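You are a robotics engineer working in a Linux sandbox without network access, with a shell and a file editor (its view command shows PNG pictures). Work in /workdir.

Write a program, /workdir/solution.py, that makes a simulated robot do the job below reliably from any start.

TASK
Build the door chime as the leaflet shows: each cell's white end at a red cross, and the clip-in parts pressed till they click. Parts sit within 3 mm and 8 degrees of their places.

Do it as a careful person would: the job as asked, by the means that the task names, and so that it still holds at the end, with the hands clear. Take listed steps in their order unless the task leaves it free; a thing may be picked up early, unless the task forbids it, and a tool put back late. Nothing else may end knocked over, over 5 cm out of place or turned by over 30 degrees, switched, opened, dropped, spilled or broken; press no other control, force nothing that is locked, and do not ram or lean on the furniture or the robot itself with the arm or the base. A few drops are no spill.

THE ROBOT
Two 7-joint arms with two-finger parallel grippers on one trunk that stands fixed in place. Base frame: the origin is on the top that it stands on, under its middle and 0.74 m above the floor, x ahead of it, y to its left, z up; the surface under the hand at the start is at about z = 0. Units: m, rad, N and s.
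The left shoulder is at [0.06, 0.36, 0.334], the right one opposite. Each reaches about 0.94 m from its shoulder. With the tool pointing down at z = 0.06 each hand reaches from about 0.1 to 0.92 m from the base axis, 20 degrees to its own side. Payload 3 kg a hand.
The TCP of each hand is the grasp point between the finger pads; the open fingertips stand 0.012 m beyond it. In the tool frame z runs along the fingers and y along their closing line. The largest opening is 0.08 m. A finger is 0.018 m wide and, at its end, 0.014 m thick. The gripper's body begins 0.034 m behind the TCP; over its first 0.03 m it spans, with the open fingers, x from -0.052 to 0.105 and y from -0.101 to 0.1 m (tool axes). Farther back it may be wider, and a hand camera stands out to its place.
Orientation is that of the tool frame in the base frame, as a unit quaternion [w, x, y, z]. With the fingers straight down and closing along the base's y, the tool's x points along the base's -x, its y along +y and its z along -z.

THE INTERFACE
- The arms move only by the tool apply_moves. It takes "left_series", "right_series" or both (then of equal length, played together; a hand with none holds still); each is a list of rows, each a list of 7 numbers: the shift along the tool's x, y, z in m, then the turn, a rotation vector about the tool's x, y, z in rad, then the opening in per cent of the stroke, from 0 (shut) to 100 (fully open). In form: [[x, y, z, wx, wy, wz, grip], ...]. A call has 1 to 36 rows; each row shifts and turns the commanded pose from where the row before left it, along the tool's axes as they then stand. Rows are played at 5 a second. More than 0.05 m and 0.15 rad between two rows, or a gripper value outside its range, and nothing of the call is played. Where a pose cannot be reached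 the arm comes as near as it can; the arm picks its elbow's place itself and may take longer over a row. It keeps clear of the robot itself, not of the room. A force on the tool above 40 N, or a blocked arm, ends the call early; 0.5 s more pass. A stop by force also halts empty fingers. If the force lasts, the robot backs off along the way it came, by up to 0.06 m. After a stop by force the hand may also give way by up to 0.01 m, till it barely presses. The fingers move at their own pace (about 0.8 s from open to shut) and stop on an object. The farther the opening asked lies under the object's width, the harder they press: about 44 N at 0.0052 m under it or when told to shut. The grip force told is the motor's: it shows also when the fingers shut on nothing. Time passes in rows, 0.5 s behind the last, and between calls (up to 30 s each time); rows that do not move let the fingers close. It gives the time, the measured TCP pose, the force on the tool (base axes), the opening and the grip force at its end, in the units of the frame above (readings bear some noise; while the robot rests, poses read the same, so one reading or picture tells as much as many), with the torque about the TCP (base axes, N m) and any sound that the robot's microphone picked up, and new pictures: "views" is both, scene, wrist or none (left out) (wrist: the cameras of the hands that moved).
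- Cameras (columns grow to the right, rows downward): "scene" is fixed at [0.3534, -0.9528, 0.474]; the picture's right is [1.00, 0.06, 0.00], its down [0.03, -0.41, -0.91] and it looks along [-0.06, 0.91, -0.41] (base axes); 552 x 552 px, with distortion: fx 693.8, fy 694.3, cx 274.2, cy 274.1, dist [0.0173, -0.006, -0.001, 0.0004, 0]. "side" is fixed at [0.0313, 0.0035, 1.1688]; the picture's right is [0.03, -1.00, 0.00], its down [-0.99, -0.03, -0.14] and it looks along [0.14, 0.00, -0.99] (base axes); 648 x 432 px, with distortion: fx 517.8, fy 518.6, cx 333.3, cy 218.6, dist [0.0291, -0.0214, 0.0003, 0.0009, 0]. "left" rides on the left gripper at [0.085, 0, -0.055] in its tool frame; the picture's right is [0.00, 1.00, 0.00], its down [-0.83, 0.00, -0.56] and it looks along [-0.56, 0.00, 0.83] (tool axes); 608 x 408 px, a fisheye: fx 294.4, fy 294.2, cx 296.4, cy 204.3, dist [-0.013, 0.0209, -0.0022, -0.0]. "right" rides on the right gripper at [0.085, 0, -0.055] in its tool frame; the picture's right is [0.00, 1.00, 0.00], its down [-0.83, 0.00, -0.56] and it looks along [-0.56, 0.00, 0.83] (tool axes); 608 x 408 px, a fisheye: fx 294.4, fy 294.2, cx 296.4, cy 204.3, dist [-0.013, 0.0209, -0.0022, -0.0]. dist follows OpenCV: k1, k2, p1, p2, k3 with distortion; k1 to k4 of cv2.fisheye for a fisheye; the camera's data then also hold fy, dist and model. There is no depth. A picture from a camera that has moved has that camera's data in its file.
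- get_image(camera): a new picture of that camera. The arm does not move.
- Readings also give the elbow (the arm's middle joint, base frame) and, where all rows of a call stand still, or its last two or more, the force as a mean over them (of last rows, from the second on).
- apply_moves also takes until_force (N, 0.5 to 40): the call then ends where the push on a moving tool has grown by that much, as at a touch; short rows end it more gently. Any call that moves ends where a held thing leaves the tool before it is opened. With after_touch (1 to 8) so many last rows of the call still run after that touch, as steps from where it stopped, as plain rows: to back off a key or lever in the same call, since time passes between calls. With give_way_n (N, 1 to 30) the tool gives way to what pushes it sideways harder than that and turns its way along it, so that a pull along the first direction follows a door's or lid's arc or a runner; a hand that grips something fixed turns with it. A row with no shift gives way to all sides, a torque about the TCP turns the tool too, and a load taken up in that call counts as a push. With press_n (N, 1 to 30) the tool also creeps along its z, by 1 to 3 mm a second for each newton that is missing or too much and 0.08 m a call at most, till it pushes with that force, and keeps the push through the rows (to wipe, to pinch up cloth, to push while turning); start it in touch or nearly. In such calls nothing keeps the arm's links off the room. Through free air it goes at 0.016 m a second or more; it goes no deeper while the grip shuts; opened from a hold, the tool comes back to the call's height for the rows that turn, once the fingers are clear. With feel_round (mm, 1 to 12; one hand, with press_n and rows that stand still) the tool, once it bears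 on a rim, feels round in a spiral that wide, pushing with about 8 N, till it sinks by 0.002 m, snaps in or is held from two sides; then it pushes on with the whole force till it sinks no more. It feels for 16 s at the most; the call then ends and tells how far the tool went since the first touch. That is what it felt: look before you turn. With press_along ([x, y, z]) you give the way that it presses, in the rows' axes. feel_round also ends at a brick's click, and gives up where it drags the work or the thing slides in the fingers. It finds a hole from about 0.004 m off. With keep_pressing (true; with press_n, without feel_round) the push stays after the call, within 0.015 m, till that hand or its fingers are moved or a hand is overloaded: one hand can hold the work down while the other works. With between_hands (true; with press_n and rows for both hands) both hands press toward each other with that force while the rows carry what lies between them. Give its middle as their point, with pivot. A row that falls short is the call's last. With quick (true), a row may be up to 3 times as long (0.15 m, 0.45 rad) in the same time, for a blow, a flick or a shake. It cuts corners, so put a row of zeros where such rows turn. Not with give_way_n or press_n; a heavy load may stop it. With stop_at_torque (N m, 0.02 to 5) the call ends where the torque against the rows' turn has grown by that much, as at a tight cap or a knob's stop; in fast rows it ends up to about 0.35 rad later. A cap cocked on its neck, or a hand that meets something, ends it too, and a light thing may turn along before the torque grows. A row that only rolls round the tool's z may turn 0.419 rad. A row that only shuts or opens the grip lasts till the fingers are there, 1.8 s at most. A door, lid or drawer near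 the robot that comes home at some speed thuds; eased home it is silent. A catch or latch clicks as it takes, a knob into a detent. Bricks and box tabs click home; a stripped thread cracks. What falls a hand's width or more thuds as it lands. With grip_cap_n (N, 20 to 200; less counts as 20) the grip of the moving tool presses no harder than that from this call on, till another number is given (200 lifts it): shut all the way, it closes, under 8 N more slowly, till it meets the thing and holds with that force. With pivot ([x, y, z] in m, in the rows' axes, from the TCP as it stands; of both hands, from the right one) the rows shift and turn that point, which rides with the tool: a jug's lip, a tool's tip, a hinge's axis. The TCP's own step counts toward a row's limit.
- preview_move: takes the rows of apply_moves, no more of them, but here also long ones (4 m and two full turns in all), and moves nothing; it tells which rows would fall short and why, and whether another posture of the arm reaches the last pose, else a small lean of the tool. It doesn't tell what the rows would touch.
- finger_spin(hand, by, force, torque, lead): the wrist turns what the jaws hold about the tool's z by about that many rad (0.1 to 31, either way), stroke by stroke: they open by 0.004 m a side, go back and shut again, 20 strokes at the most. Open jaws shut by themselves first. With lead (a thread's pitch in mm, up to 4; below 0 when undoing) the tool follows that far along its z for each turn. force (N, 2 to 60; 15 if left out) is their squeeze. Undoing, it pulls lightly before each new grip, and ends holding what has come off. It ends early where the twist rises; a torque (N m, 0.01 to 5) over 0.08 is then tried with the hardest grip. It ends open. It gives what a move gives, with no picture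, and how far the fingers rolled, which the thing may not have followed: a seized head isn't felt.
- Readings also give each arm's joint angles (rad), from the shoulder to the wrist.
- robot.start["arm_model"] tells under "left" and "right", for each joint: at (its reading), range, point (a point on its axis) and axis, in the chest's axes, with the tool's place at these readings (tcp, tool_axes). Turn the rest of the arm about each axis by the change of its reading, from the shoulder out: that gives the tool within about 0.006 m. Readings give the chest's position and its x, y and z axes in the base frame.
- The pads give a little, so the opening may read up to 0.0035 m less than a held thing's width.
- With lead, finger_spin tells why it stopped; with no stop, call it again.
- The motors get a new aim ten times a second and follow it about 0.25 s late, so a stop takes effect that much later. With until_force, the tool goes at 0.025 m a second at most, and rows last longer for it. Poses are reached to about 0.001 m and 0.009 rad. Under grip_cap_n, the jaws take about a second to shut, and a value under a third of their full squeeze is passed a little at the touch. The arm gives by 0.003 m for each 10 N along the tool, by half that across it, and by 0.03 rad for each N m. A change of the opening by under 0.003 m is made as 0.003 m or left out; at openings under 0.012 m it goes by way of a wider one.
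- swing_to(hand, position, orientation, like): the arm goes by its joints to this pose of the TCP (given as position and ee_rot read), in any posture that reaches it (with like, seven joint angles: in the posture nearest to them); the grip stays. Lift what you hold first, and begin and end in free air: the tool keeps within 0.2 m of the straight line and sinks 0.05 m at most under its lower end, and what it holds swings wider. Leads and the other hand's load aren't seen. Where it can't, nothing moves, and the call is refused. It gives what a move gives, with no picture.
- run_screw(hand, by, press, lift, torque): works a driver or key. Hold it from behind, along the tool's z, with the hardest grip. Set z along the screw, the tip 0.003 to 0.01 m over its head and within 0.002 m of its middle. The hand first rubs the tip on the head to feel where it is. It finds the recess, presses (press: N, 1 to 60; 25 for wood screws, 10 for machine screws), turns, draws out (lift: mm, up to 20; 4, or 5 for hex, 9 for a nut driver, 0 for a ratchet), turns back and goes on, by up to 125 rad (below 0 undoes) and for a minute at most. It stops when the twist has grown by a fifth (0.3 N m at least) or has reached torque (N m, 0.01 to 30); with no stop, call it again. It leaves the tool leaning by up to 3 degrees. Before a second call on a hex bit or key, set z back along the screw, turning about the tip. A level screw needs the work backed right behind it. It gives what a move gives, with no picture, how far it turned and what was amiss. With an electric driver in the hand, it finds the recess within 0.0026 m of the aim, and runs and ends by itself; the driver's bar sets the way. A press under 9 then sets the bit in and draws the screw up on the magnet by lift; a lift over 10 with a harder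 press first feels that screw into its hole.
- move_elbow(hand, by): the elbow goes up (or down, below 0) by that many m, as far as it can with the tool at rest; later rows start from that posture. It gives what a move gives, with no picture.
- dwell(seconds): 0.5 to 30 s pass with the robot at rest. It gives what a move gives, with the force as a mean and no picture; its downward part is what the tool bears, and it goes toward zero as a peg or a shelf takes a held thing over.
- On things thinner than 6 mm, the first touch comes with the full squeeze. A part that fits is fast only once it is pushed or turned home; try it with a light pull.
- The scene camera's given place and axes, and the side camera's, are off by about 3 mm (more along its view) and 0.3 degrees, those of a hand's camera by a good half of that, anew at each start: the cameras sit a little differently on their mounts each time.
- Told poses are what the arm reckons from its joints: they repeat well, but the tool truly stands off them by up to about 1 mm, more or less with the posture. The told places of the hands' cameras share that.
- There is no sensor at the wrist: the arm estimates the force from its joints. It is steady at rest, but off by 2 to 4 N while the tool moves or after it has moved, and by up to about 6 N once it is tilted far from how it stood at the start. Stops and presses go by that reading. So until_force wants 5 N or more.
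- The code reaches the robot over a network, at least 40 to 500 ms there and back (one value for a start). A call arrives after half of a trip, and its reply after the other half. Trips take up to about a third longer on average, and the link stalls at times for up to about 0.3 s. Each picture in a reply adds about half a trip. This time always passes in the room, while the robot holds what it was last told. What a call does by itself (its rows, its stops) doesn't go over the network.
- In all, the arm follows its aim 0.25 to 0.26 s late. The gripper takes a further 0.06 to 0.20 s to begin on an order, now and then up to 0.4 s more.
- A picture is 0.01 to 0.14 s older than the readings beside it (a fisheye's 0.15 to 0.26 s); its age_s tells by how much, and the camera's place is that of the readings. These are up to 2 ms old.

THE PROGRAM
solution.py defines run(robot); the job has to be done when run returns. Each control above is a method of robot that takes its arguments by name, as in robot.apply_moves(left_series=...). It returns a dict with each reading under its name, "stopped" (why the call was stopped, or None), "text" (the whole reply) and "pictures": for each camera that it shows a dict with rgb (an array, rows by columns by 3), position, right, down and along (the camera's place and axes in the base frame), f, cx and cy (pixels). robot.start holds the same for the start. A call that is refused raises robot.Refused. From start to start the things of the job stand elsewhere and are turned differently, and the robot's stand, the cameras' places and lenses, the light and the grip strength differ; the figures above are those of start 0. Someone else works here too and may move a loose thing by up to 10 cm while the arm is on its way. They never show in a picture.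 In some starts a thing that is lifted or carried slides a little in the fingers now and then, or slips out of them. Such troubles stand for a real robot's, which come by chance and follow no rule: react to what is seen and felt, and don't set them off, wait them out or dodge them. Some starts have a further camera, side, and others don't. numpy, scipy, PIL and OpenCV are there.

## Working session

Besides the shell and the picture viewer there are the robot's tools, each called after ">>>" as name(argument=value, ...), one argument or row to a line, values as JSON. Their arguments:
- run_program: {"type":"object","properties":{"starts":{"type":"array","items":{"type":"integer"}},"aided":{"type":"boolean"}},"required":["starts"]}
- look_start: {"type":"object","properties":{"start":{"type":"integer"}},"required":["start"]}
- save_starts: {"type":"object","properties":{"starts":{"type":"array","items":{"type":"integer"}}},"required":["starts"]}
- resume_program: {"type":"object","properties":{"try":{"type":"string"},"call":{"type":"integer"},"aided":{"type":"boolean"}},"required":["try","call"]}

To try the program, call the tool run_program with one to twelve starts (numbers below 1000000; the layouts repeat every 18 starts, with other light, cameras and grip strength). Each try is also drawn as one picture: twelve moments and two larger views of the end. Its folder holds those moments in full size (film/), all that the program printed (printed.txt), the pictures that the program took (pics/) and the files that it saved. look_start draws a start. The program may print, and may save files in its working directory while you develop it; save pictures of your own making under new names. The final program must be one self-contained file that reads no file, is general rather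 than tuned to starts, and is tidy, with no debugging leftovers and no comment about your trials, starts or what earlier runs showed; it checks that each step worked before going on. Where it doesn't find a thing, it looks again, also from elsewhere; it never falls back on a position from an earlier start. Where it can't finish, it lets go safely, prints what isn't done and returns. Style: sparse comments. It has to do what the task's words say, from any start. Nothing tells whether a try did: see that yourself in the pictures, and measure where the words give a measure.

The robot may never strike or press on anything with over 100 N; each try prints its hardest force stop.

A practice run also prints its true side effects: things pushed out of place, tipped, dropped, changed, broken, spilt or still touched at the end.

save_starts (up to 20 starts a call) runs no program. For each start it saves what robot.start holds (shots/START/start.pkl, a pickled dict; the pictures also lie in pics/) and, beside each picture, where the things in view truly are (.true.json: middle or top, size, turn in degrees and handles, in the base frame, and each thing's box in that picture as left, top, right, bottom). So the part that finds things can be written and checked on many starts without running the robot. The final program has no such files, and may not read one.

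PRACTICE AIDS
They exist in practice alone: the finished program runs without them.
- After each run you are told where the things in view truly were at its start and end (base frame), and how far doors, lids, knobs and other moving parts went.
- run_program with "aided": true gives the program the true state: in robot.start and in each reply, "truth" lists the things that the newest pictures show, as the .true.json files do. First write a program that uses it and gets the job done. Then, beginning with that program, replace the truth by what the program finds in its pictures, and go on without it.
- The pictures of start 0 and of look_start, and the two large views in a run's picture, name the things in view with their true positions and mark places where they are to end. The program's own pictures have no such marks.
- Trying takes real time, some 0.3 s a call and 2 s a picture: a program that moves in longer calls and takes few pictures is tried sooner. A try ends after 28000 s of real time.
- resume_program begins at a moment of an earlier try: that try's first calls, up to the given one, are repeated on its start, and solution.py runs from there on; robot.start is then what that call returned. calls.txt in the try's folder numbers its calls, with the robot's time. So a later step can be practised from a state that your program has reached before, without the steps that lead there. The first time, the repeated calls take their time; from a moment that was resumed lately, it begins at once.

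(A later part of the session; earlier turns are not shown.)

View /workdir/v/a.png

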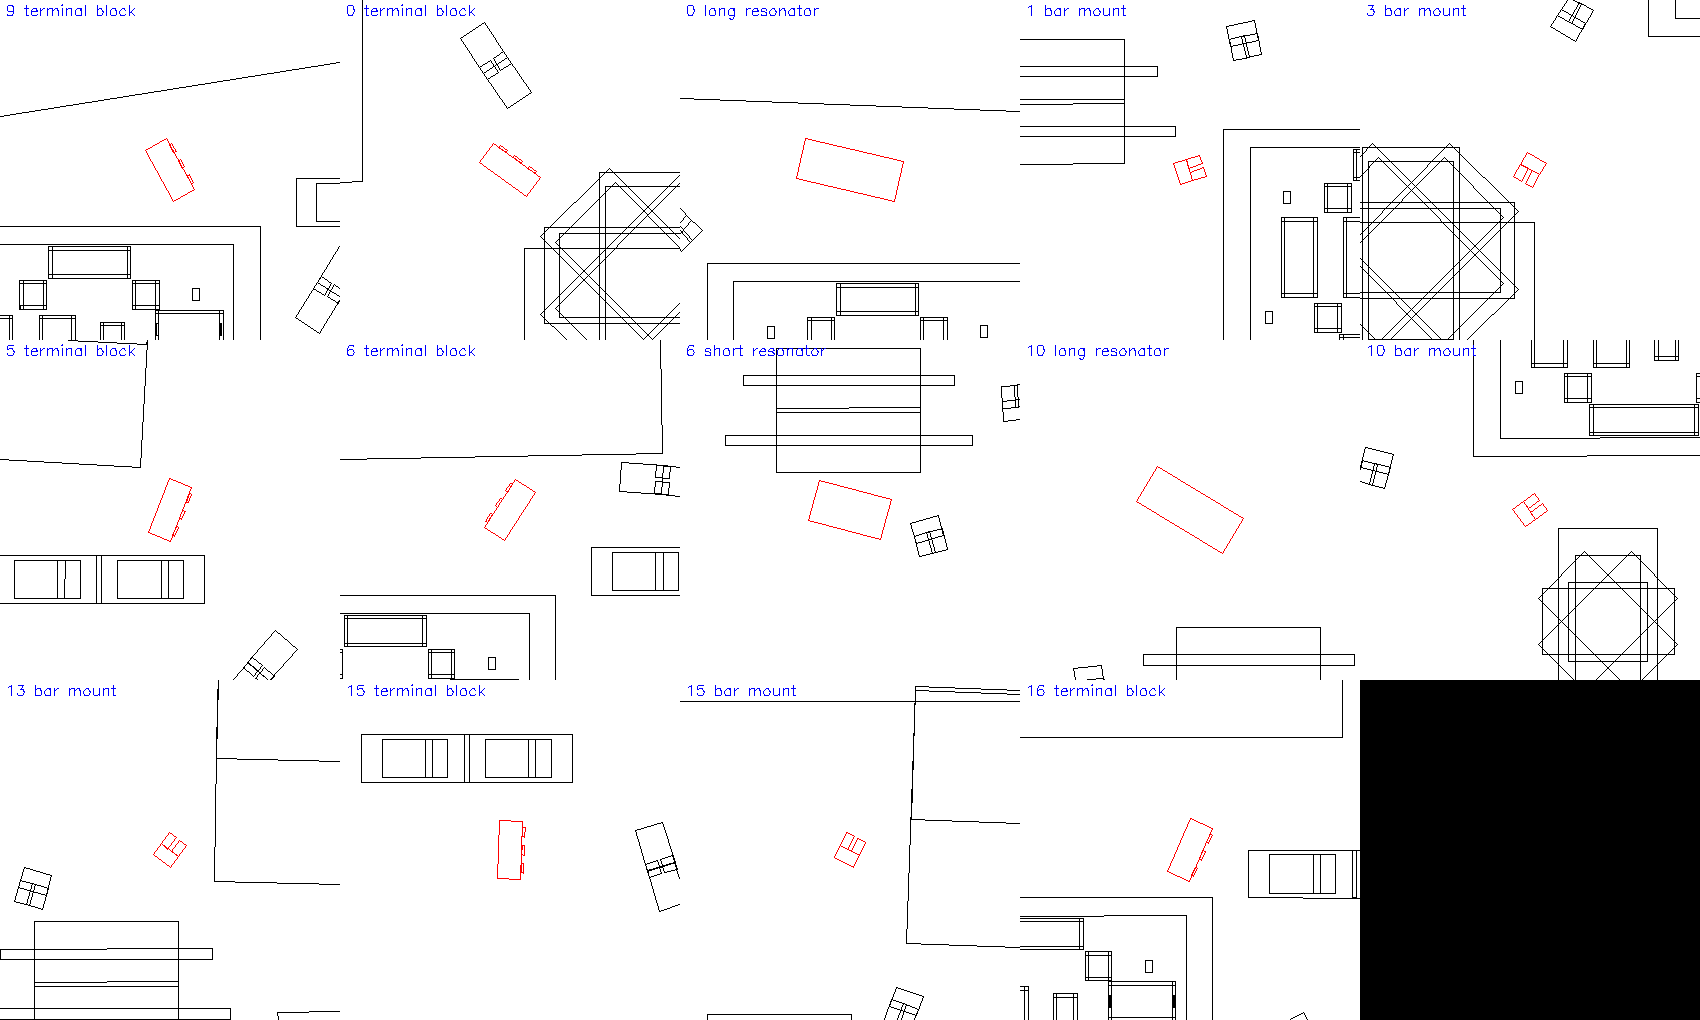

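```bash
cd /workdir; cat > src/g_grips.py <<'E'


# ---------------------------------------------------------------- ways to hold a part

AXES = [sign * axis for axis in np.eye(3) for sign in (1, -1)]
PAD = np.stack(np.meshgrid(np.linspace(-8, 8, 7), 0, np.linspace(-4, 11.5, 11)), -1).reshape(-1, 3) * MM
SKEWS = sorted(itertools.product((0, 20, -20, 35, -35, 52, -52), (0, 15, -15, 30, -30), (0, 9, -9, 18, -18)),
               key=lambda skew: np.abs(skew) @ (0.3, 1, 2.5))


class Grip:
    """A pose of the tool in a part's frame, the part's width there, and how far to open for it."""

    def __init__(self, pose, width, opening, square=True):
        self.pose, self.width, self.opening, self.square = pose, width, min(opening, 0.08), square


def up_axis(pose):
    return max(AXES, key=lambda axis: pose[2, :3] @ axis)


def tool_axes(closing, back):
    return np.c_[np.cross(back, closing), closing, -back]


def best_hold(kind, across, axes, ups, play):
    """The grip with these tool axes that has the most pad on the part and keeps the hand off the table under each up axis."""
    half, slant = kind.body @ np.abs(across), across @ axes[:, 1]
    width = 2 * half / slant + 0.018 * abs(across @ axes[:, 0]) + 0.008 * abs(across @ axes[:, 2])
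    steps = np.stack(np.meshgrid(np.arange(-14, 15, 1.5), 0, np.arange(-30, 5)), -1).reshape(-1, 3) * MM @ axes.T
    steps -= np.outer((steps + 0.008 * axes[:, 2]) @ across / slant, axes[:, 1])
    hand = hand_boxes(min(width + play, 0.08))
    for up in ups:
        steps = steps[(kind.centre + steps) @ up + hand.lowest(axes.T @ up).min() > (kind.shape.corners @ up).min() + 1.8 * MM]
    pads = steps[:, None] + PAD @ axes.T
    faces = np.array([pads + ((side * half - pads @ across) / slant)[..., None] * axes[:, 1] for side in (1, -1)])
    overlap = np.all(np.abs(faces) <= kind.body + 1e-6, (0, 3)).mean(1)
    own = Boxes.around(kind.shape.bounds)
    for index in np.argsort(4 * np.linalg.norm(steps, axis=1) - overlap):
        if overlap[index] < 0.2 or width > 0.074:
            break
        pose = frame(kind.centre + steps[index], axes)
        if hand_boxes(width + 6 * MM).carried(pose[None]).gaps(own).min() > 1.4 * MM:
            return Grip(pose, 2 * half, width + play, slant > 0.999)
    return None


@functools.cache
def turning_grips(kind, up, new_up):
    """Grips that pick a part up with one axis up and put it down with another; the tool leans between the two."""
    up, new_up = np.array(up), np.array(new_up)
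    grips = [best_hold(kind, across, tool_axes(across, np.cos(lean) * up + np.sin(lean) * new_up), (up, new_up), 0.012)
             for lean in np.radians([35, 55, 45]) for across in AXES if abs(up @ new_up) + abs(across @ up) + abs(across @ new_up) < 0.5]
    return [grip for grip in grips if grip]


@functools.cache
def shifting_grips(kind, up, skew):
    """Grips that only move a part; skew: the tool's lean, and how far it is turned and tipped against the part's sides."""
    up, (lean, turn, tip) = np.array(up), np.radians(skew)
    grips = [best_hold(kind, across, rot(turn * up) @ rot(tip * np.cross(across, up)) @ rot(lean * across) @ tool_axes(across, up), (up,), 0.009)
             for across in AXES if abs(across @ up) < 0.5]
    return [grip for grip in grips if grip]


def table_grips(kind, up, new_up):
    if up @ new_up < 0.5:
        return turning_grips(kind, tuple(up), tuple(new_up))
    return (grip for skew in SKEWS for grip in shifting_grips(kind, tuple(up), skew))


@functools.cache
def turns_needed(kind, up, limit=2):
    """How many quarter turns stand a part up; 9 if there is no way."""
    if up[2] > 0.5:
        return 0
    if limit == 0 or kind.body @ np.abs(up) > 0.05:
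        return 9
    return min([1 + turns_needed(kind, tuple(axis), limit - 1) for axis in AXES if turning_grips(kind, up, tuple(axis))] + [9])


@functools.cache
def seat_grips(kind):
    """Grips from straight above for putting a part in, the most central first."""
    across, width = np.eye(3)[kind.seat_axis], 2 * kind.body[kind.seat_axis]
    asides = (0, 3, -3) if kind is MOUNT else (0,)
    return [Grip(frame(kind.seat_height * EZ + aside * MM * np.cross(across, EZ), tool_axes(sign * across, EZ)), width, width + 0.012)
            for aside in asides for sign in (1, -1)]
E
python - <<'E'
s=open('/workdir/src/i_plan.py').read()
old=s[s.index("    def reaches("):s.index("    def seating(")]
new='''    def reaches(self, arm, tool, opening, margin=1.5 * MM):
        room, hand = self.rooms[arm], hand_boxes(opening)
        key = (arm.side, tool.round(4).tobytes(), opening)
        if hand.carried(tool[None]).gaps(room.detail).min() < margin:
            return False
        if len(self.reached) > 1500:
            raise Trouble(f"no way found for the {self.kind.name}")
        if key not in self.reached:
            self.reached[key] = len(entries(room, tool, RISE, hand)) > 0
        return self.reached[key]

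'''
s=s.replace(old,new)
s=s.replace('''            for grip, arm in itertools.product(table_grips(self.kind, tuple(up), tuple(new_up)), self.bench.arms_for(pose[:3, 3])):
                tool = pose @ grip.pose
                if not self.reaches(arm, tool, grip.opening):
                    continue
''','''            picks = ((arm, grip) for grip in table_grips(self.kind, up, new_up) for arm in self.bench.arms_for(pose[:3, 3])
                     if self.reaches(arm, pose @ grip.pose, grip.opening))
            for arm, grip in itertools.islice(picks, 3):
                tool = pose @ grip.pose
''')
open('/workdir/src/i_plan.py','w').write(s)
s=open('/workdir/src/b_models.py').read()
s=s.replace('(-6.8, -5), "mat", traced=False)','(-6.8, -5), "mat", traced=False, solid=False)')
s=s.replace('"green", (7, 24, 10)','"green", (7, 24, 11)')
open('/workdir/src/b_models.py','w').write(s)
s=open('/workdir/src/e_room.py').read()
s=s.replace("large.halves + 8 * MM","large.halves + 5 * MM").replace("def hand_boxes","@functools.lru_cache(64)\ndef hand_boxes")
open('/workdir/src/e_room.py','w').write(s)
s=open('/workdir/exp/common.py').read()
s=s.replace('''                half = (0.045, 0.02, 0.01) if k is CELL else (0.06, 0.027, 0.013)
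                bench.holders.append(Boxes.around([((-half[0], -half[1], 0), half)], frame(np.r_[c[:2], 0], yawed(yaw * DEG))))''','''                bounds = [((-.045, -.02, 0), (.045, .02, .01))] if k is CELL else [((x - .009, -.027, 0), (x + .009, .027, .013)) for x in (.05, -.05)]
                bench.holders.append(Boxes.around(bounds, frame(np.r_[c[:2], 0], yawed(yaw * DEG))))''')
open('/workdir/exp/common.py','w').write(s)
E
cat > x.py <<'E'
from dev import *
import time
for k in (COIL,TERMINAL,MOUNT,SHORT_RESONATOR,LONG_RESONATOR,STRAP,CELL):
    t=time.time(); print(k.name,[turns_needed(k,tuple(a)) for a in AXES],len(list(table_grips(k,k.rests[0],k.rests[0]))),round(time.time()-t,1))
    for g in table_grips(k,k.rests[0],EZ) if k.rests[0][2]<.5 else []: print('    pos',g.pose[:3,3]*1e3,'closing',g.pose[:3,1],'back',-g.pose[:3,2],g.width)
E
python x.py; export OMP_NUM_THREADS=1 OPENBLAS_NUM_THREADS=1; (timeout 400 python -u plan_test.py 0 1 2 3 4 5 6 7 8 & timeout 400 python -u plan_test.py 9 10 11 12 13 14 15 16 17; wait)
```

```text
coil [1, 1, 1, 1, 0, 2] 203 7.3
    pos [13.27  0.   30.42] closing [0. 1. 0.] back [0.82 0.   0.57] 0.052000000000000005
    pos [ 9.83  0.   33.78] closing [-0. -1. -0.] back [0.57 0.   0.82] 0.052000000000000005
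    pos [ 6.36  0.   38.17] closing [-0. -1. -0.] back [0.71 0.   0.71] 0.052000000000000005
terminal block [1, 1, 1, 1, 0, 2] 116 2.1
    pos [12.57  0.   19.19] closing [0. 1. 0.] back [0.82 0.   0.57] 0.048
    pos [12.54  0.   19.31] closing [-0. -1. -0.] back [0.57 0.   0.82] 0.048
bar mount [1, 1, 1, 1, 0, 2] 196 2.3
    pos [10.89  0.   20.35] closing [0. 1. 0.] back [0.82 0.   0.57] 0.018000000000000002
    pos [11.31  0.   20.67] closing [-0. -1. -0.] back [0.57 0.   0.82] 0.018000000000000002
short resonator [1, 1, 1, 1, 0, 2] 216 2.8
    pos [ 0.    8.48 22.33] closing [-1. -0. -0.] back [0.   0.82 0.57] 0.062
    pos [ 0.    9.75 18.72] closing [1. 0. 0.] back [0.   0.57 0.82] 0.062
    pos [ 0.    7.42 37.86] closing [1. 0. 0.] back [0.   0.71 0.71] 0.062
long resonator [1, 1, 2, 2, 0, 2] 152 3.5
strap [2, 2, 1, 1, 0, 2] 76 2.0
cell [1, 1, 1, 1, 0, 2] 376 3.8
9 rr rr rrr r r r rll ll lll lll lll lr r r 7
0 rrr rr rrr r r r X(long resonator [0.43 0.04 0.01]) rrr lll lll lll lll r r 36
1 rl lrl ll l l l lll ll lll lll lrl ll l l 4
2 rrr rr rrr r r r rll rrr lrr rrr lll llr r r 5
3 rr rr rr l l l rrr lll lll lll ll ll l l 4
10 rrr rrr rrr l l l X(long resonator [0.53 0.3  0.01]) lll rll lll rrr lll l l 42
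4 rr ll rr l l rr lll lll lll lll lll rrl l l 5
11 rrr rrr rrr r r r lll lll llr lr lll lll r r 5
5 rll rr rrr l l l lll ll lrl ll lll lll l l 3
6 lll rr rrr l l rr rlll lll lll lll ll lll l l 3
12 rr rr rrr r r r llll ll lll lll lll lll r r 5
7 rrr rr lll r r r rlr ll ll ll ll ll r r 2
13 rr rrr rrr r r r lll lll ll lll lll lll r r 5
8 rrr rr rrr r r r rrlr ll rrr rrr lll rrr r r 5
14 rr rr lll l l rr lll lll lll ll ll ll l l 4
15 rrr rrr rr l l r lll lll lll lll lll lll l l 5
16 lll rrr rrr r r r lll lll lll lll lll rll r r 5
17 rr rrr rrr r r lr lll lll lll lrr rrr lll r r 4
```

```bash
cd /workdir; cat > x.py <<'E'
from plan_test import *
for s in (10,0):
    b=make(s); part=[p for p in b.loose if p.kind is LONG_RESONATOR][0]
    order=[k for k,_ in STEPS]; b.loose=[p for p in b.loose if p is part or order.index(p.kind)>=order.index(part.kind)]; b.seated=STEPS[:6]
    P=Planner(b,part,STEPS[6][1]); print('plate',b.plate[:3,3],np.array(P.spots).tolist())
    for g in seat_grips(part.kind):
        for tw in part.kind.twins: print([P.reaches(a,b.plate@STEPS[6][1]@tw@g.pose,g.width+.004,.0005) for a in b.arms],end='')
    up=up_axis(part.pose); res=[]
    for g in table_grips(part.kind,up,up):
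        tool=part.pose@g.pose; h=hand_boxes(g.opening); gp=h.carried(tool[None]).gaps(P.rooms[b.arms[0]].detail).min()
        res.append((round(gp*1e3,1),tool[2,:3].round(2).tolist(),[len(entries(P.rooms[a],tool,RISE,h)) for a in b.arms] if gp>0 else ''))
    print(sorted(res,key=lambda r:-r[0])[:5])
    for sp in range(2,5):
        try: m=P.first_move(part.pose,sp); print(sp,m,len(P.reached))
        except Trouble as e: print(sp,e)
E
python x.py
```

```text
plate [ 0.24 -0.03  0.01] [[0.54, 0.3800000000000011], [0.46, 0.5200000000000012], [0.54, 0.260000000000001], [0.34, 0.5600000000000013], [0.48, -0.47999999999999965], [0.22, 0.5600000000000013]]
[False, False][False, False][False, False][False, False][(np.float64(40.0), [0.34, 0.0, -0.94], [12, 0]), (np.float64(40.0), [-0.34, 0.0, -0.94], [12, 0]), (np.float64(40.0), [0.0, 0.0, -1.0], [13, 0]), (np.float64(40.0), [0.34, 0.0, -0.94], [12, 0]), (np.float64(40.0), [0.0, 0.16, -0.99], [12, 0])]
2 None 1270
3 no way found for the long resonator
4 no way found for the long resonator
plate [0.24 0.02 0.01] [[0.52, -0.3199999999999995], [0.46, 0.5200000000000012], [0.48, -0.4399999999999996], [0.54, 0.42000000000000115], [0.42, 0.10000000000000087], [0.44, -0.5599999999999997]]
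[False, False][False, False][False, False][False, False][(np.float64(19.4), [0.34, 0.16, -0.93], [10, 16]), (np.float64(18.9), [-0.34, -0.16, -0.93], [2, 16]), (np.float64(15.4), [0.57, 0.0, -0.82], [3, 10]), (np.float64(10.3), [0.34, 0.16, -0.93], [8, 16]), (np.float64(10.3), [-0.34, -0.16, -0.93], [3, 15])]
2 None 0
3 no way found for the long resonator
4 no way found for the long resonator
```

```bash
cd /workdir; cat > x.py <<'E'
from dev import *
import pickle
ims=[]
S1=Shape([block((-150,67),about(30),(88,100),'unknown')]); S2=Shape([rod(2,(0,0),45,(0,50),'unknown')])
for f in ['runs/006_start3/p046_post.pkl','runs/006_start3/p047_post.pkl','runs/006_start3/p048_post.pkl']:
    v=View(pic(f),.08,CAMERA); c=v.project(np.array([.03,0,.07])); k=6; x0,y0=int(c[0]-50),int(c[1]-60)
    M=np.array([[k,0,-x0*k+(k-1)/2],[0,k,-y0*k+(k-1)/2]],float); im=cv2.warpAffine(v.image,M,(600,660),flags=cv2.INTER_CUBIC); im=(255*(im.clip(0,255)/255)**.55).astype(np.uint8)
    for S_,col in ((S1,(255,0,0)),(S2,(0,255,0))):
        for p in v.project(S_.edge_points(.004)[0])@M[:,:2].T+M[:,2]: cv2.circle(im,(int(p[0]),int(p[1])),1,col,-1)
    ims.append(im); print(v.pose[:3,3])
row=[]
for s in (0,10,4):
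    P=pickle.load(open(f'shots/{s}/start.pkl','rb'))['pictures']['scene']; R=np.array([P['right'],P['down'],P['along']])
    def pr(X): L=(X-P['position'])@R.T; return np.c_[P['cx']+P['f']*L[:,0]/L[:,2],P['cy']+P['f']*L[:,1]/L[:,2]]
    c=pr(np.array([[.03,0,.07]]))[0]; k=4; x0,y0=int(c[0]-75),int(c[1]-82)
    M=np.array([[k,0,-x0*k+(k-1)/2],[0,k,-y0*k+(k-1)/2]],float); im=cv2.warpAffine(P['rgb'],M,(600,660),flags=cv2.INTER_CUBIC); im=(255*(im/255)**.55).astype(np.uint8)
    for S_,col in ((S1,(255,0,0)),(S2,(0,255,0))):
        for p in pr(S_.edge_points(.004)[0])@M[:,:2].T+M[:,2]: cv2.circle(im,(int(p[0]),int(p[1])),1,col,-1)
    ims.append(im)
save('v/a.png',grid(ims,3))
E
python x.py
```

```text
[0.3 0.1 0.4]
[0.29 0.   0.5 ]
[0.35 0.2  0.3 ]
```

View /workdir/v/a.png

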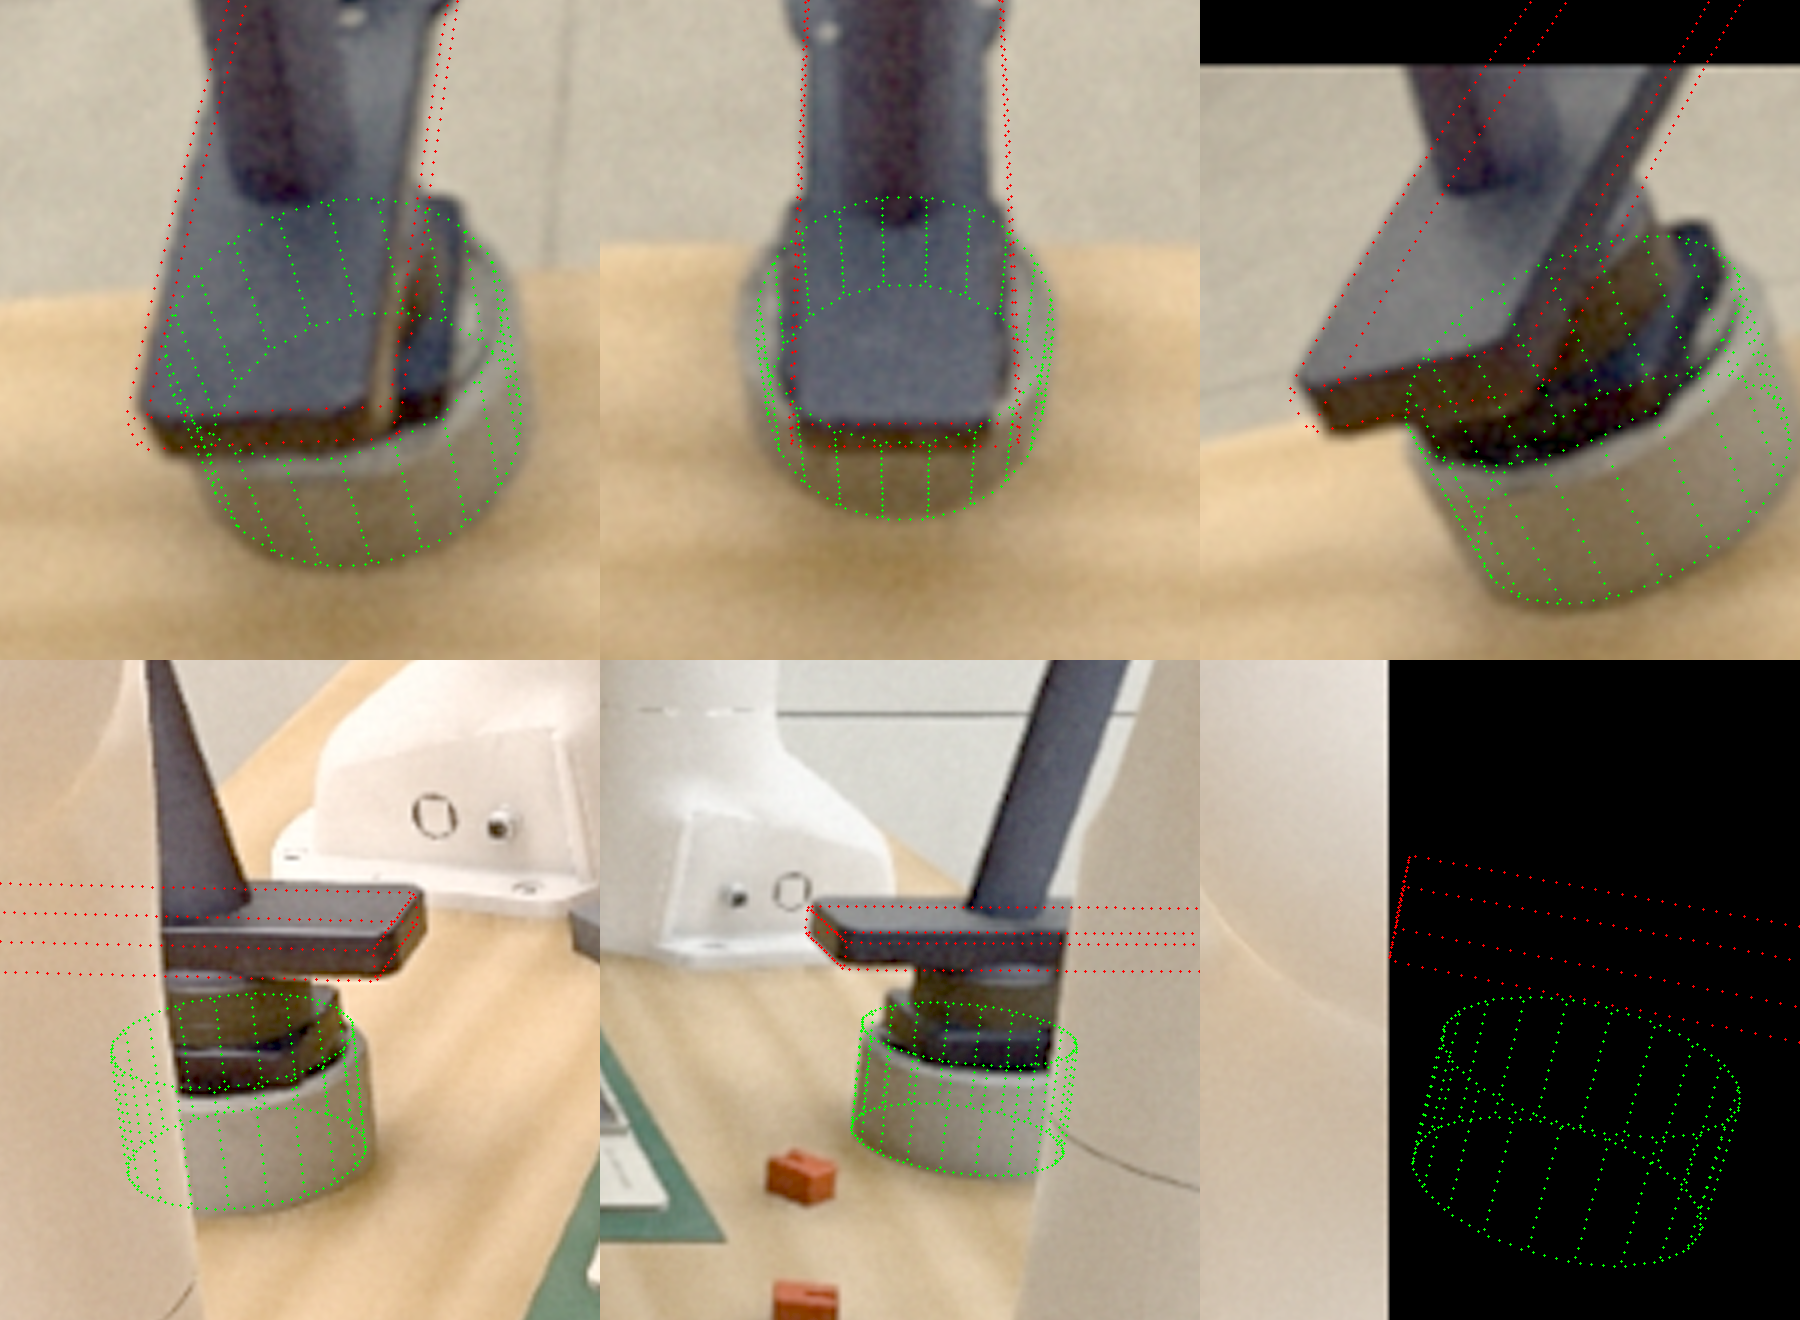

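```bash
cd /workdir; python - <<'E'
s=open('src/e_room.py').read()
s=s.replace("((-0.15, -0.033, 0.06), (0.07, 0.033, 0.11))","((-0.15, -0.028, 0.084), (0.066, 0.028, 0.1))")
open('src/e_room.py','w').write(s)
s=open('src/i_plan.py').read()
old=s[s.index("    def seating("):s.index("    def first_move(")]
new='''    def seatings(self):
        """The ways to hold the part in its seat; where the hand has no room for that, it goes in a little tipped."""
        plate = self.bench.plate
        for tips in ((0,), (6, -6, 9, -9)):
            moves = [Move(arm, grip, plate @ seat, seat) for tip in tips for grip in seat_grips(self.kind)
                     for arm in self.bench.arms_for(plate[:3, 3])
                     for seat in [self.seat @ twin @ frame(axes=rot(tip * DEG * EX)) for twin in self.kind.twins]
                     if self.reaches(arm, shifted(plate @ seat @ grip.pose, self.kind.let_go * EZ), grip.width + 4 * MM, 0.5 * MM)]
            if moves:
                return moves
        raise Trouble(f"no hand gets to the place of the {self.kind.name}")

'''
s=s.replace(old,new)
s=s.replace("move = self.seating(pose) if up_axis(pose)[2] > 0.5 else None\n            self.planned[key] = move or next(self.stagings(pose, spare), None)",
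"last = (move for move in self.last_moves if pose[2, 2] > 0.9 and self.reaches(move.arm, pose @ move.grip.pose, move.grip.opening))\n            self.planned[key] = next(itertools.chain(last, self.stagings(pose, spare)), None)")
s=s.replace("part.centre)\n","part.centre)\n        self.last_moves = self.seatings()\n")
open('src/i_plan.py','w').write(s)
s=open('exp/e2.py').read()
s=s.replace('''    view = arm.snap()
    plate, q = fit([view], PLATE, b.plate, b.scene()[1:], NEARLY_STILL, (4, 2)); b.plate = plate
''','''    if not heard:
        top = apply(b.plate @ move.seat, part.kind.shape.corners[:, 2].max() * EZ) + 0.0123 * EZ
        goal = frame(top, arm.pose[:3, :3])
        arm.open_to(0)
        arm.feel(shifted(goal, -0.003 * EZ), 6, 0.003)
        tell('top touch')
        for force in (10, 18, 26, 34):
            if arm.last.get('heard'): break
            arm.feel(shifted(arm.pose, -0.015 * EZ), force, 0.001)
            tell('top press %d' % force)
        arm.shift(0.06 * EZ)
        arm.open_to(0.08)
    view = arm.snap()
    plate, q = fit([view], PLATE, b.plate, b.scene()[1:], NEARLY_STILL, (4, 2)); b.plate = plate
''').replace("    b.let_go(arm, move.grip.width + 0.005)","    heard = arm.last.get('heard')\n    b.let_go(arm, move.grip.width + 0.004)")
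s=s.replace("for force in (10, 15, 20, 26):","for force in (10, 16, 24):")
open('exp/e2.py','w').write(s)
E
export OMP_NUM_THREADS=1; timeout 400 python -u plan_test.py 0 10; ./build.sh exp/common.py exp/t3.py exp/e2.py
```

```text
0 rrr rr rrr r r r lrrr rrr lll X(bar mount [0.29 0.22 0.01]) lll lll r r 14
10 rrr rrr rrr l l l lll lll rll X(bar mount [0.38 0.39 0.01]) rrr lll l l 6
1465 solution.py
```

>>> run_program(
  starts=[3],
  aided=true,
)

```text
start 3: the program ran to its end; ended at 105 s after 48 calls; force stops 0; side effects: chime coil1 is still touched; picture: runs/009_start3/film.png
truly, at the start (base frame, m): long tone bar middle [0.45, 0.305, 0.019], turned -90.0 degrees; short tone bar middle [0.5, 0.305, 0.019], turned -90.0 degrees; chime cell middle [0.472, -0.197, 0.017], turned 180.0 degrees; chime cell middle [0.472, -0.283, 0.017], turned 180.0 degrees; bar mount middle [0.127, 0.261, 0.008], turned -29.0 degrees; bar mount middle [0.491, 0.091, 0.008], turned -169.0 degrees; bar mount middle [0.253, 0.226, 0.008], turned 150.0 degrees; bar mount middle [0.491, 0.181, 0.008], turned 109.0 degrees; long resonator middle [0.516, 0.013, 0.01], turned 173.0 degrees; short resonator middle [0.387, 0.312, 0.01], turned 122.0 degrees; striker coil middle [0.379, -0.423, 0.012], turned -95.0 degrees; striker coil middle [0.295, -0.282, 0.012], turned 150.0 degrees; terminal block middle [0.376, -0.36, 0.007], turned -102.0 degrees; cell strap middle [0.309, -0.184, 0.006], turned -89.0 degrees; door chime leaflet middle [0.696, 0.052, 0.133], turned -90.0 degrees; chime back plate middle [0.345, 0.02, 0.022], turned -90.0 degrees
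truly, at the end (base frame, m): long tone bar middle [0.45, 0.305, 0.019], turned -90.0 degrees; short tone bar middle [0.5, 0.305, 0.019], turned -90.0 degrees; chime cell middle [0.472, -0.197, 0.017], turned 180.0 degrees; chime cell middle [0.472, -0.283, 0.017], turned 180.0 degrees; bar mount middle [0.127, 0.261, 0.008], turned -29.0 degrees; bar mount middle [0.491, 0.091, 0.008], turned -169.0 degrees; bar mount middle [0.253, 0.226, 0.008], turned 150.0 degrees; bar mount middle [0.491, 0.181, 0.008], turned 109.0 degrees; long resonator middle [0.516, 0.013, 0.01], turned 173.0 degrees; short resonator middle [0.387, 0.312, 0.01], turned 122.0 degrees; striker coil middle [0.379, -0.423, 0.012], turned -95.0 degrees; striker coil middle [0.39, -0.27, 0.061], turned -149.0 degrees; terminal block middle [0.376, -0.36, 0.007], turned -102.0 degrees; cell strap middle [0.309, -0.184, 0.006], turned -89.0 degrees; chime back plate middle [0.345, 0.02, 0.022], turned -90.0 degrees; door chime leaflet middle [0.696, 0.052, 0.133], turned -90.0 degrees
   [v000]
   [v001]
   [v002]
mount [ 0.47 -0.31 -1.54 -0.06 -0.13 -0.04] plate [344.51  19.58   6.8 ]
   [v003]
   [v004]
   [v005]
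mount [-1.52 -0.22  0.29  0.16 -0.15 -0.  ] plate [345.81  19.68   6.8 ]
coil [ 0.29 -0.28  0.01]
   [v006]
 up [1. 0. 0.] move right [ 0.54 -0.46  0.  ] [0. 0. 1.] False cpu 3 clock 72.8
   [v007]
TROUBLE the right arm cannot swing there: it found no way there; nothing moved
```

```bash
cd /workdir; tail -8 runs/009_start3/calls.txt; cat > exp/e3.py <<'E'


def run(robot):
    b = B[0] = Builder(robot)
    from_truth(b, TRUTH)
    arm = b.arms[1]; arm.grip = 0.0
    print('q', arm.angles, arm.pose[:3, 3], arm.pose[:3, :3].round(2).tolist(), arm.width, 'left', b.arms[0].angles)
    part = min(b.loose, key=lambda p: np.linalg.norm(p.centre[:2] - [0.295, -0.282]))
    move = Planner(b, part, STEPS[0][1]).move()
    b.loose.remove(part); arm.held = part; part.in_hand = inverse(move.grip.pose)
    room = b.room(arm); hand, load = arm.boxes()
    goal = move.pose @ move.grip.pose
    print('goal', goal[:3, 3], goal[:3, :3].round(2).tolist())
    goals = entries(room, goal, RISE, hand, arm.angles)
    for g in goals[:3]: print('  entry', g, arm.chain.links(g)[7, :3, 3])
    route = joint_route(room, arm.angles, goals, hand, load)
    print('route', np.array(route))
    for angles in route:
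      for posture in np.linspace(arm.angles, angles, int(np.abs(angles - arm.angles).max() / 0.9) + 2)[1:]:
        L = arm.chain.links(np.linspace(arm.angles, posture, 8))[:, 7]
        print(' want', posture, 'z', L[:, 2, 3], 'low', load.carried(L).lowest().reshape(8, -1).min(1), 'armgap', room.arm_gaps(np.linspace(arm.angles, posture, 8), hand))
        try:
            arm.swing(posture); print('  got', arm.angles)
        except Trouble as e:
            print(e)
E
./build.sh exp/common.py exp/t3.py exp/e3.py
```

```text
40 93.9 s swing_to
41 94.9 s apply_moves
42 95.0 s get_image
43 96.0 s apply_moves
44 98.8 s apply_moves
45 100.5 s apply_moves
46 102.0 s apply_moves
47 104.5 s swing_to
1415 solution.py
```

>>> resume_program(
  try="009_start3",
  call=46,
)

```text
start 3: the program ran to its end; ended at 114 s after 5 calls; force stops 0; side effects: chime coil1 is still touched; picture: runs/010_start3/film.png
truly, at the start (base frame, m): long tone bar middle [0.45, 0.305, 0.019], turned -90.0 degrees; short tone bar middle [0.5, 0.305, 0.019], turned -90.0 degrees; chime cell middle [0.472, -0.197, 0.017], turned 180.0 degrees; chime cell middle [0.472, -0.283, 0.017], turned 180.0 degrees; bar mount middle [0.127, 0.261, 0.008], turned -29.0 degrees; bar mount middle [0.491, 0.091, 0.008], turned -169.0 degrees; bar mount middle [0.253, 0.226, 0.008], turned 150.0 degrees; bar mount middle [0.491, 0.181, 0.008], turned 109.0 degrees; long resonator middle [0.516, 0.013, 0.01], turned 173.0 degrees; short resonator middle [0.387, 0.312, 0.01], turned 122.0 degrees; striker coil middle [0.379, -0.423, 0.012], turned -95.0 degrees; striker coil middle [0.295, -0.282, 0.012], turned 150.0 degrees; terminal block middle [0.376, -0.36, 0.007],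 turned -102.0 degrees; cell strap middle [0.309, -0.184, 0.006], turned -89.0 degrees; door chime leaflet middle [0.696, 0.052, 0.133], turned -90.0 degrees; chime back plate middle [0.345, 0.02, 0.022], turned -90.0 degrees
truly, at the end (base frame, m): long tone bar middle [0.45, 0.305, 0.019], turned -90.0 degrees; short tone bar middle [0.5, 0.305, 0.019], turned -90.0 degrees; chime cell middle [0.472, -0.197, 0.017], turned 180.0 degrees; chime cell middle [0.472, -0.283, 0.017], turned 180.0 degrees; bar mount middle [0.127, 0.261, 0.008], turned -29.0 degrees; bar mount middle [0.491, 0.091, 0.008], turned -169.0 degrees; bar mount middle [0.253, 0.226, 0.008], turned 150.0 degrees; bar mount middle [0.491, 0.181, 0.008], turned 109.0 degrees; long resonator middle [0.516, 0.013, 0.01], turned 173.0 degrees; short resonator middle [0.387, 0.312, 0.01], turned 122.0 degrees; striker coil middle [0.379, -0.423, 0.012], turned -95.0 degrees; striker coil middle [0.541, -0.458, 0.147], turned 60.0 degrees; terminal block middle [0.376, -0.36, 0.007], turned -102.0 degrees; cell strap middle [0.309, -0.184, 0.006], turned -89.0 degrees; tape measure middle [0.72, -0.56, 0.033], turned -75.0 degrees
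q [ 2.23  0.65 -1.39 -2.87 -2.5   3.19 -2.34] [ 0.28 -0.28  0.08] [[-0.71, 0.5, 0.5], [0.41, 0.87, -0.29], [-0.58, 0.0, -0.82]] 0.0514 left [ 0.9  -0.45  0.   -2.2   0.    1.75 -0.  ]
goal [ 0.54 -0.46  0.03] [[-0.5, -0.87, 0.0], [-0.87, 0.5, 0.0], [0.0, 0.0, -1.0]]
  entry [-0.13  0.1  -0.08 -2.43  0.01  2.53 -1.27] [ 0.54 -0.46  0.17]
  entry [ 0.14  0.1  -0.35 -2.43  0.06  2.52 -1.3 ] [ 0.54 -0.46  0.17]
  entry [ 0.43  0.12 -0.63 -2.43  0.12  2.52 -1.34] [ 0.54 -0.46  0.17]
route [[ 0.76  0.18 -0.88 -2.26 -2.01  2.85 -2.24]
 [ 0.23 -0.25 -0.02 -2.46 -0.54  2.39 -1.49]
 [ 0.14  0.1  -0.35 -2.43  0.06  2.52 -1.3 ]]
 want [ 1.49  0.41 -1.14 -2.57 -2.26  3.02 -2.29] z [0.08 0.07 0.07 0.07 0.07 0.07 0.08 0.09] low [0.04 0.04 0.03 0.03 0.03 0.03 0.04 0.05] armgap [0.01 0.02 0.02 0.03 0.04 0.05 0.07 0.09]
  got [ 1.49  0.41 -1.13 -2.57 -2.24  3.02 -2.31]
 want [ 0.76  0.18 -0.88 -2.26 -2.01  2.85 -2.24] z [0.09 0.1  0.12 0.14 0.16 0.19 0.22 0.25] low [0.05 0.06 0.07 0.09 0.11 0.13 0.15 0.18] armgap [0.09 0.1  0.11 0.12 0.13 0.15 0.16 0.17]
  got [ 0.73  0.17 -0.85 -2.27 -2.02  2.84 -2.23]
 want [ 0.48 -0.04 -0.44 -2.36 -1.28  2.62 -1.86] z [0.25 0.25 0.26 0.26 0.27 0.28 0.28 0.29] low [0.18 0.18 0.19 0.2  0.21 0.23 0.24 0.25] armgap [0.17 0.17 0.16 0.16 0.16 0.16 0.16 0.16]
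  got [ 0.59 -0.04 -0.54 -2.36 -1.29  2.61 -1.87]
 want [ 0.23 -0.25 -0.02 -2.46 -0.54  2.39 -1.49] z [0.29 0.3  0.3  0.31 0.31 0.31 0.32 0.32] low [0.25 0.26 0.26 0.27 0.28 0.28 0.28 0.28] armgap [0.16 0.16 0.16 0.16 0.17 0.17 0.17 0.18]
  got [ 0.23 -0.25 -0.02 -2.46 -0.54  2.39 -1.5 ]
 want [ 0.14  0.1  -0.35 -2.43  0.06  2.52 -1.3 ] z [0.32 0.3  0.27 0.25 0.23 0.21 0.19 0.17] low [0.28 0.26 0.24 0.22 0.2  0.18 0.16 0.14] armgap [0.18 0.18 0.19 0.19 0.18 0.17 0.17 0.17]
  got [ 0.02  0.1  -0.23 -2.43  0.04  2.52 -1.28]
```

```bash
cd /workdir; ls -la --time-style=full-iso runs/009_start3 | awk '{print $7,$9}'
```

```text
 
18:00:47.787999540 .
18:02:49.319994082 ..
00:00:00.000000000 calls.txt
18:00:47.767999541 film
00:00:00.000000000 film.png
17:59:24.186105128 pics
17:59:52.363054457 printed.txt
17:54:47.372015725 solution.py
17:55:16.311090599 v000.pkl
17:55:46.460013072 v001.pkl
17:56:34.090987435 v002.pkl
17:57:30.499451563 v003.pkl
17:57:41.148007921 v004.pkl
17:57:53.272007377 v005.pkl
17:58:34.488005526 v006.pkl
17:59:24.212003293 v007.pkl
```

```bash
cd /workdir; python - <<'E'
s=open('src/f_move.py').read()
old=s[s.index("def line("):s.index("def trace(")]
new='''def line(start, end, step=0.015, turn=0.07, extra_roll=0.0, bulge=(0, 0, 0), ease=False):
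    """Poses from start (left out) to end; the roll about the tool's z may go the long way round."""
    *_, z, w = Rotation.from_matrix(start[:3, :3].T @ end[:3, :3]).as_quat(canonical=True)
    roll = 2 * np.arctan2(z, w) + extra_roll
    lean = Rotation.from_matrix(start[:3, :3].T @ end[:3, :3] @ rot(-roll * EZ)).as_rotvec()
    shift = end[:3, 3] - start[:3, 3]
    length = max((np.linalg.norm(shift) + 4 * np.linalg.norm(bulge)) / step, np.hypot(np.linalg.norm(lean), roll) / turn)
    count = int(length * (1.6 if ease else 1)) + 1
    shares = np.arange(1, count + 1) / count
    if ease:
        shares = (1 - np.cos(np.pi * shares)) / 2
    poses = np.tile(np.eye(4), (count, 1, 1))
    poses[:, :3, :3] = start[:3, :3] @ rot(np.outer(shares, lean)) @ rot(np.outer(shares, roll * EZ))
    poses[:, :3, 3] = start[:3, 3] + np.outer(shares, shift) + np.outer(4 * shares * (1 - shares), bulge)
    return poses


'''
s=s.replace(old,new)
old=s[s.index("    def snap("):s.index("    def swing(")]
new='''    def boxes(self):
        """The hand, and the hand with what it holds."""
        hand = hand_boxes(self.width if self.held else max(self.width, self.grip / 100 * 0.08))
        return hand, hand + Boxes.around(self.held.kind.shape.bounds, self.held.in_hand) if self.held else hand

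    def set_opening(self, width):
        self.grip = float(np.clip(width / 0.08 * 100, 0, 100))

    def play(self, poses, look=False, **options):
        """Takes the tool through the poses, and stops where the robot stops it; look: with a picture at the end."""
        rows, last = [], self.pose
        for pose in list(poses) + look * [poses[-1]]:
            rows.append([*step_between(np.eye(4), inverse(last) @ pose).round(6).tolist(), self.grip])
            last = pose
        for first in range(0, len(rows), 36):
            views = "wrist" if look and first + 36 >= len(rows) else "none"
            reply = self.take(self.robot.apply_moves(**{f"{self.side}_series": rows[first:first + 36]}, views=views, **options))
            if reply["stopped"]:
                break
        return reply

    def glide(self, poses, look=False, **options):
        reply = self.play(poses, look, **options)
        if reply["stopped"]:
            raise Trouble(f"the {self.side} arm stopped: {reply['stopped']}")
        return self.view(reply) if look else None

    def view(self, reply):
        return View(reply["pictures"][self.side], self.width, self.mount)

    def rise(self, height, opening=None):
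        """Goes straight up, after the fingers have gone to that opening."""
        poses = list(line(self.pose, shifted(self.pose, height * EZ), 0.03, ease=True))
        if opening is not None:
            self.set_opening(opening)
        self.glide((opening is not None) * [self.pose] + poses)

'''
s=s.replace(old,new)
s=s.replace("self.shift(upward[count - 1, :3, 3] - self.pose[:3, 3])","self.rise(upward[count - 1, 2, 3] - self.pose[2, 3])")
s=s.replace("poses = line(self.pose, hover, 0.045, 0.14, extra_roll, bulge, ease=True)\n                if len(poses) > 72 or","poses = line(self.pose, hover, 0.045, 0.14, extra_roll, bulge, ease=True)\n                if len(poses) > 68 or")
s=s.replace("return self.glide(way, rest=1)","return self.glide(way[::-2][::-1], look=True, quick=True)")
s=s.replace('''        """Goes to a pose the rise above the goal, in a posture from which the goal can be reached."""''','''        """Goes to a pose the rise above the goal, in a posture from which the goal can be reached; gives the view there."""''')
open('src/f_move.py','w').write(s)
s=open('src/j_work.py').read()
s=s.replace("        arm.travel(self.room(arm), goal, rise)","        return arm.travel(self.room(arm), goal, rise)")
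s=s.replace('''                    arm.grip = 100.0
                    self.go(arm, tool)
                    view = arm.snap()
''','''                    arm.set_opening(0.08)
                    view = self.go(arm, tool)
''')
open('src/j_work.py','w').write(s)
s=open('exp/common.py').read()
s=s.replace("_snap = Arm.snap\ndef snap(self):\n    view = _snap(self)","_snap = Arm.view\ndef snap(self, reply):\n    view = _snap(self, reply)").replace("Arm.snap = snap","Arm.view = snap")
s=s.replace("print('   [v%03d]' % _count[0])","print('   [v%03d] clock %.1f real %.0f' % (_count[0], reply['clock'], time.time() - _t0))").replace("_count = [0]","_count = [0]; _t0 = time.time()")
open('exp/common.py','w').write(s)
E
cat > exp/e4.py <<'E'


def run(robot):
    b = B[0] = Builder(robot)
    for arm in b.arms:
        arm.view(robot.start)
    for arm, sign in zip(b.arms, (1, -1)):
        for x, y in ((0.5, 0.47), (0.28, 0.47), (0.28, 0.15), (0.5, 0.15))[::sign]:
            try:
                tool = aimed(np.array([x, sign * y, 0]), 0.41, 34, 0)
                b.go(arm, tool)
                print(x, sign * y, step_between(tool, arm.pose) * [1e3, 1e3, 1e3, 57, 57, 57], arm.angles)
            except Trouble as e:
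                print('TROUBLE', e)
E
./build.sh exp/common.py exp/e4.py
cat > fake0.py <<'E'
import pickle,numpy as np
from scipy.spatial.transform import Rotation
def make(S,s):
    class R:
        class Refused(Exception): pass
        def __init__(r):
            r.start=pickle.load(open(f'/workdir/shots/{s}/start.pkl','rb')); r.st=dict(r.start); r.c={k:S.Chain(k,r.start['arm_model'][k]) for k in ('left','right')}
            r.q={k:r.c[k].angles(r.start[k+'_joint angles']) for k in r.c}
        def rep(r,k):
            T=r.c[k].links(r.q[k])[7]; r.st[k+'_position']=T[:3,3]; r.st[k+'_ee_rot']=np.roll(Rotation.from_matrix(T[:3,:3]).as_quat(),1); r.st[k+'_joint angles']=r.c[k].readings(r.q[k]); return r.st
        def apply_moves(r,**kw):
            k='left' if 'left_series' in kw else 'right'; T=r.c[k].links(r.q[k])[7]
            for row in kw[k+'_series']:
                T=T@S.frame(row[:3],S.rot(row[3:6])); r.q[k]=r.c[k].follow(r.q[k][None],T)[0]
            r.st['clock']+=.8+.2*len(kw[k+'_series']); print('   rows',k,len(kw[k+'_series'])); return r.rep(k)
        def swing_to(r,hand,like,**kw):
            q=r.c[hand].angles(like); r.st['clock']+=1.2+1.35*np.abs(q-r.q[hand]).max(); r.q[hand]=q; print('   swing',hand); return r.rep(hand)
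    return R()
if __name__=='__main__':
    import os,sys,solution as S
    os.chdir('/tmp'); S.run(make(S,int(sys.argv[1])))
E
python fake0.py 0
```

```text
1404 solution.py
   [v000] clock 0.0 real 0
   [v001] clock 0.0 real 0
   swing right
   swing right
   rows left 5
   [v002] clock 6.1 real 0
0.5 0.47 [ 0.18  0.57  1.14 -0.   -0.15  0.05] [ 0.19  0.21 -0.01 -1.8   0.1   1.42  0.16]
   rows left 5
   [v003] clock 7.9 real 0
0.28 0.47 [-0.  0. -0. -0. -0. -0.] [ 0.24 -0.44  0.04 -2.53  0.17  1.51  0.23]
   rows left 7
   [v004] clock 10.1 real 0
0.28 0.15 [-0.  0. -0. -0. -0. -0.] [-0.08 -0.34 -0.41 -2.42 -0.36  1.54 -0.33]
   rows left 5
   [v005] clock 11.9 real 0
0.5 0.15 [-0.  0. -0. -0. -0. -0.] [-0.    0.31 -0.38 -1.69 -0.11  1.43 -0.38]
   swing left
   swing left
   rows right 12
   [v006] clock 18.7 real 0
0.5 -0.15 [ 0. -0.  0.  0. -0. -0.] [-0.32  0.38  0.76 -1.69  0.    1.44  0.48]
   rows right 5
   [v007] clock 20.5 real 0
0.28 -0.15 [ 0. -0.  0. -0. -0. -0.] [-0.37 -0.46  0.81 -2.4   0.48  1.46  0.18]
   rows right 7
   [v008] clock 22.7 real 0
0.28 -0.47 [ 0. -0.  0. -0. -0. -0.] [-0.67 -0.47  0.35 -2.53 -0.06  1.53 -0.38]
   rows right 5
   [v009] clock 24.5 real 0
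0.5 -0.47 [-0. -0. -0. -0. -0. -0.] [-0.64  0.24  0.5  -1.79 -0.18  1.41 -0.09]
```

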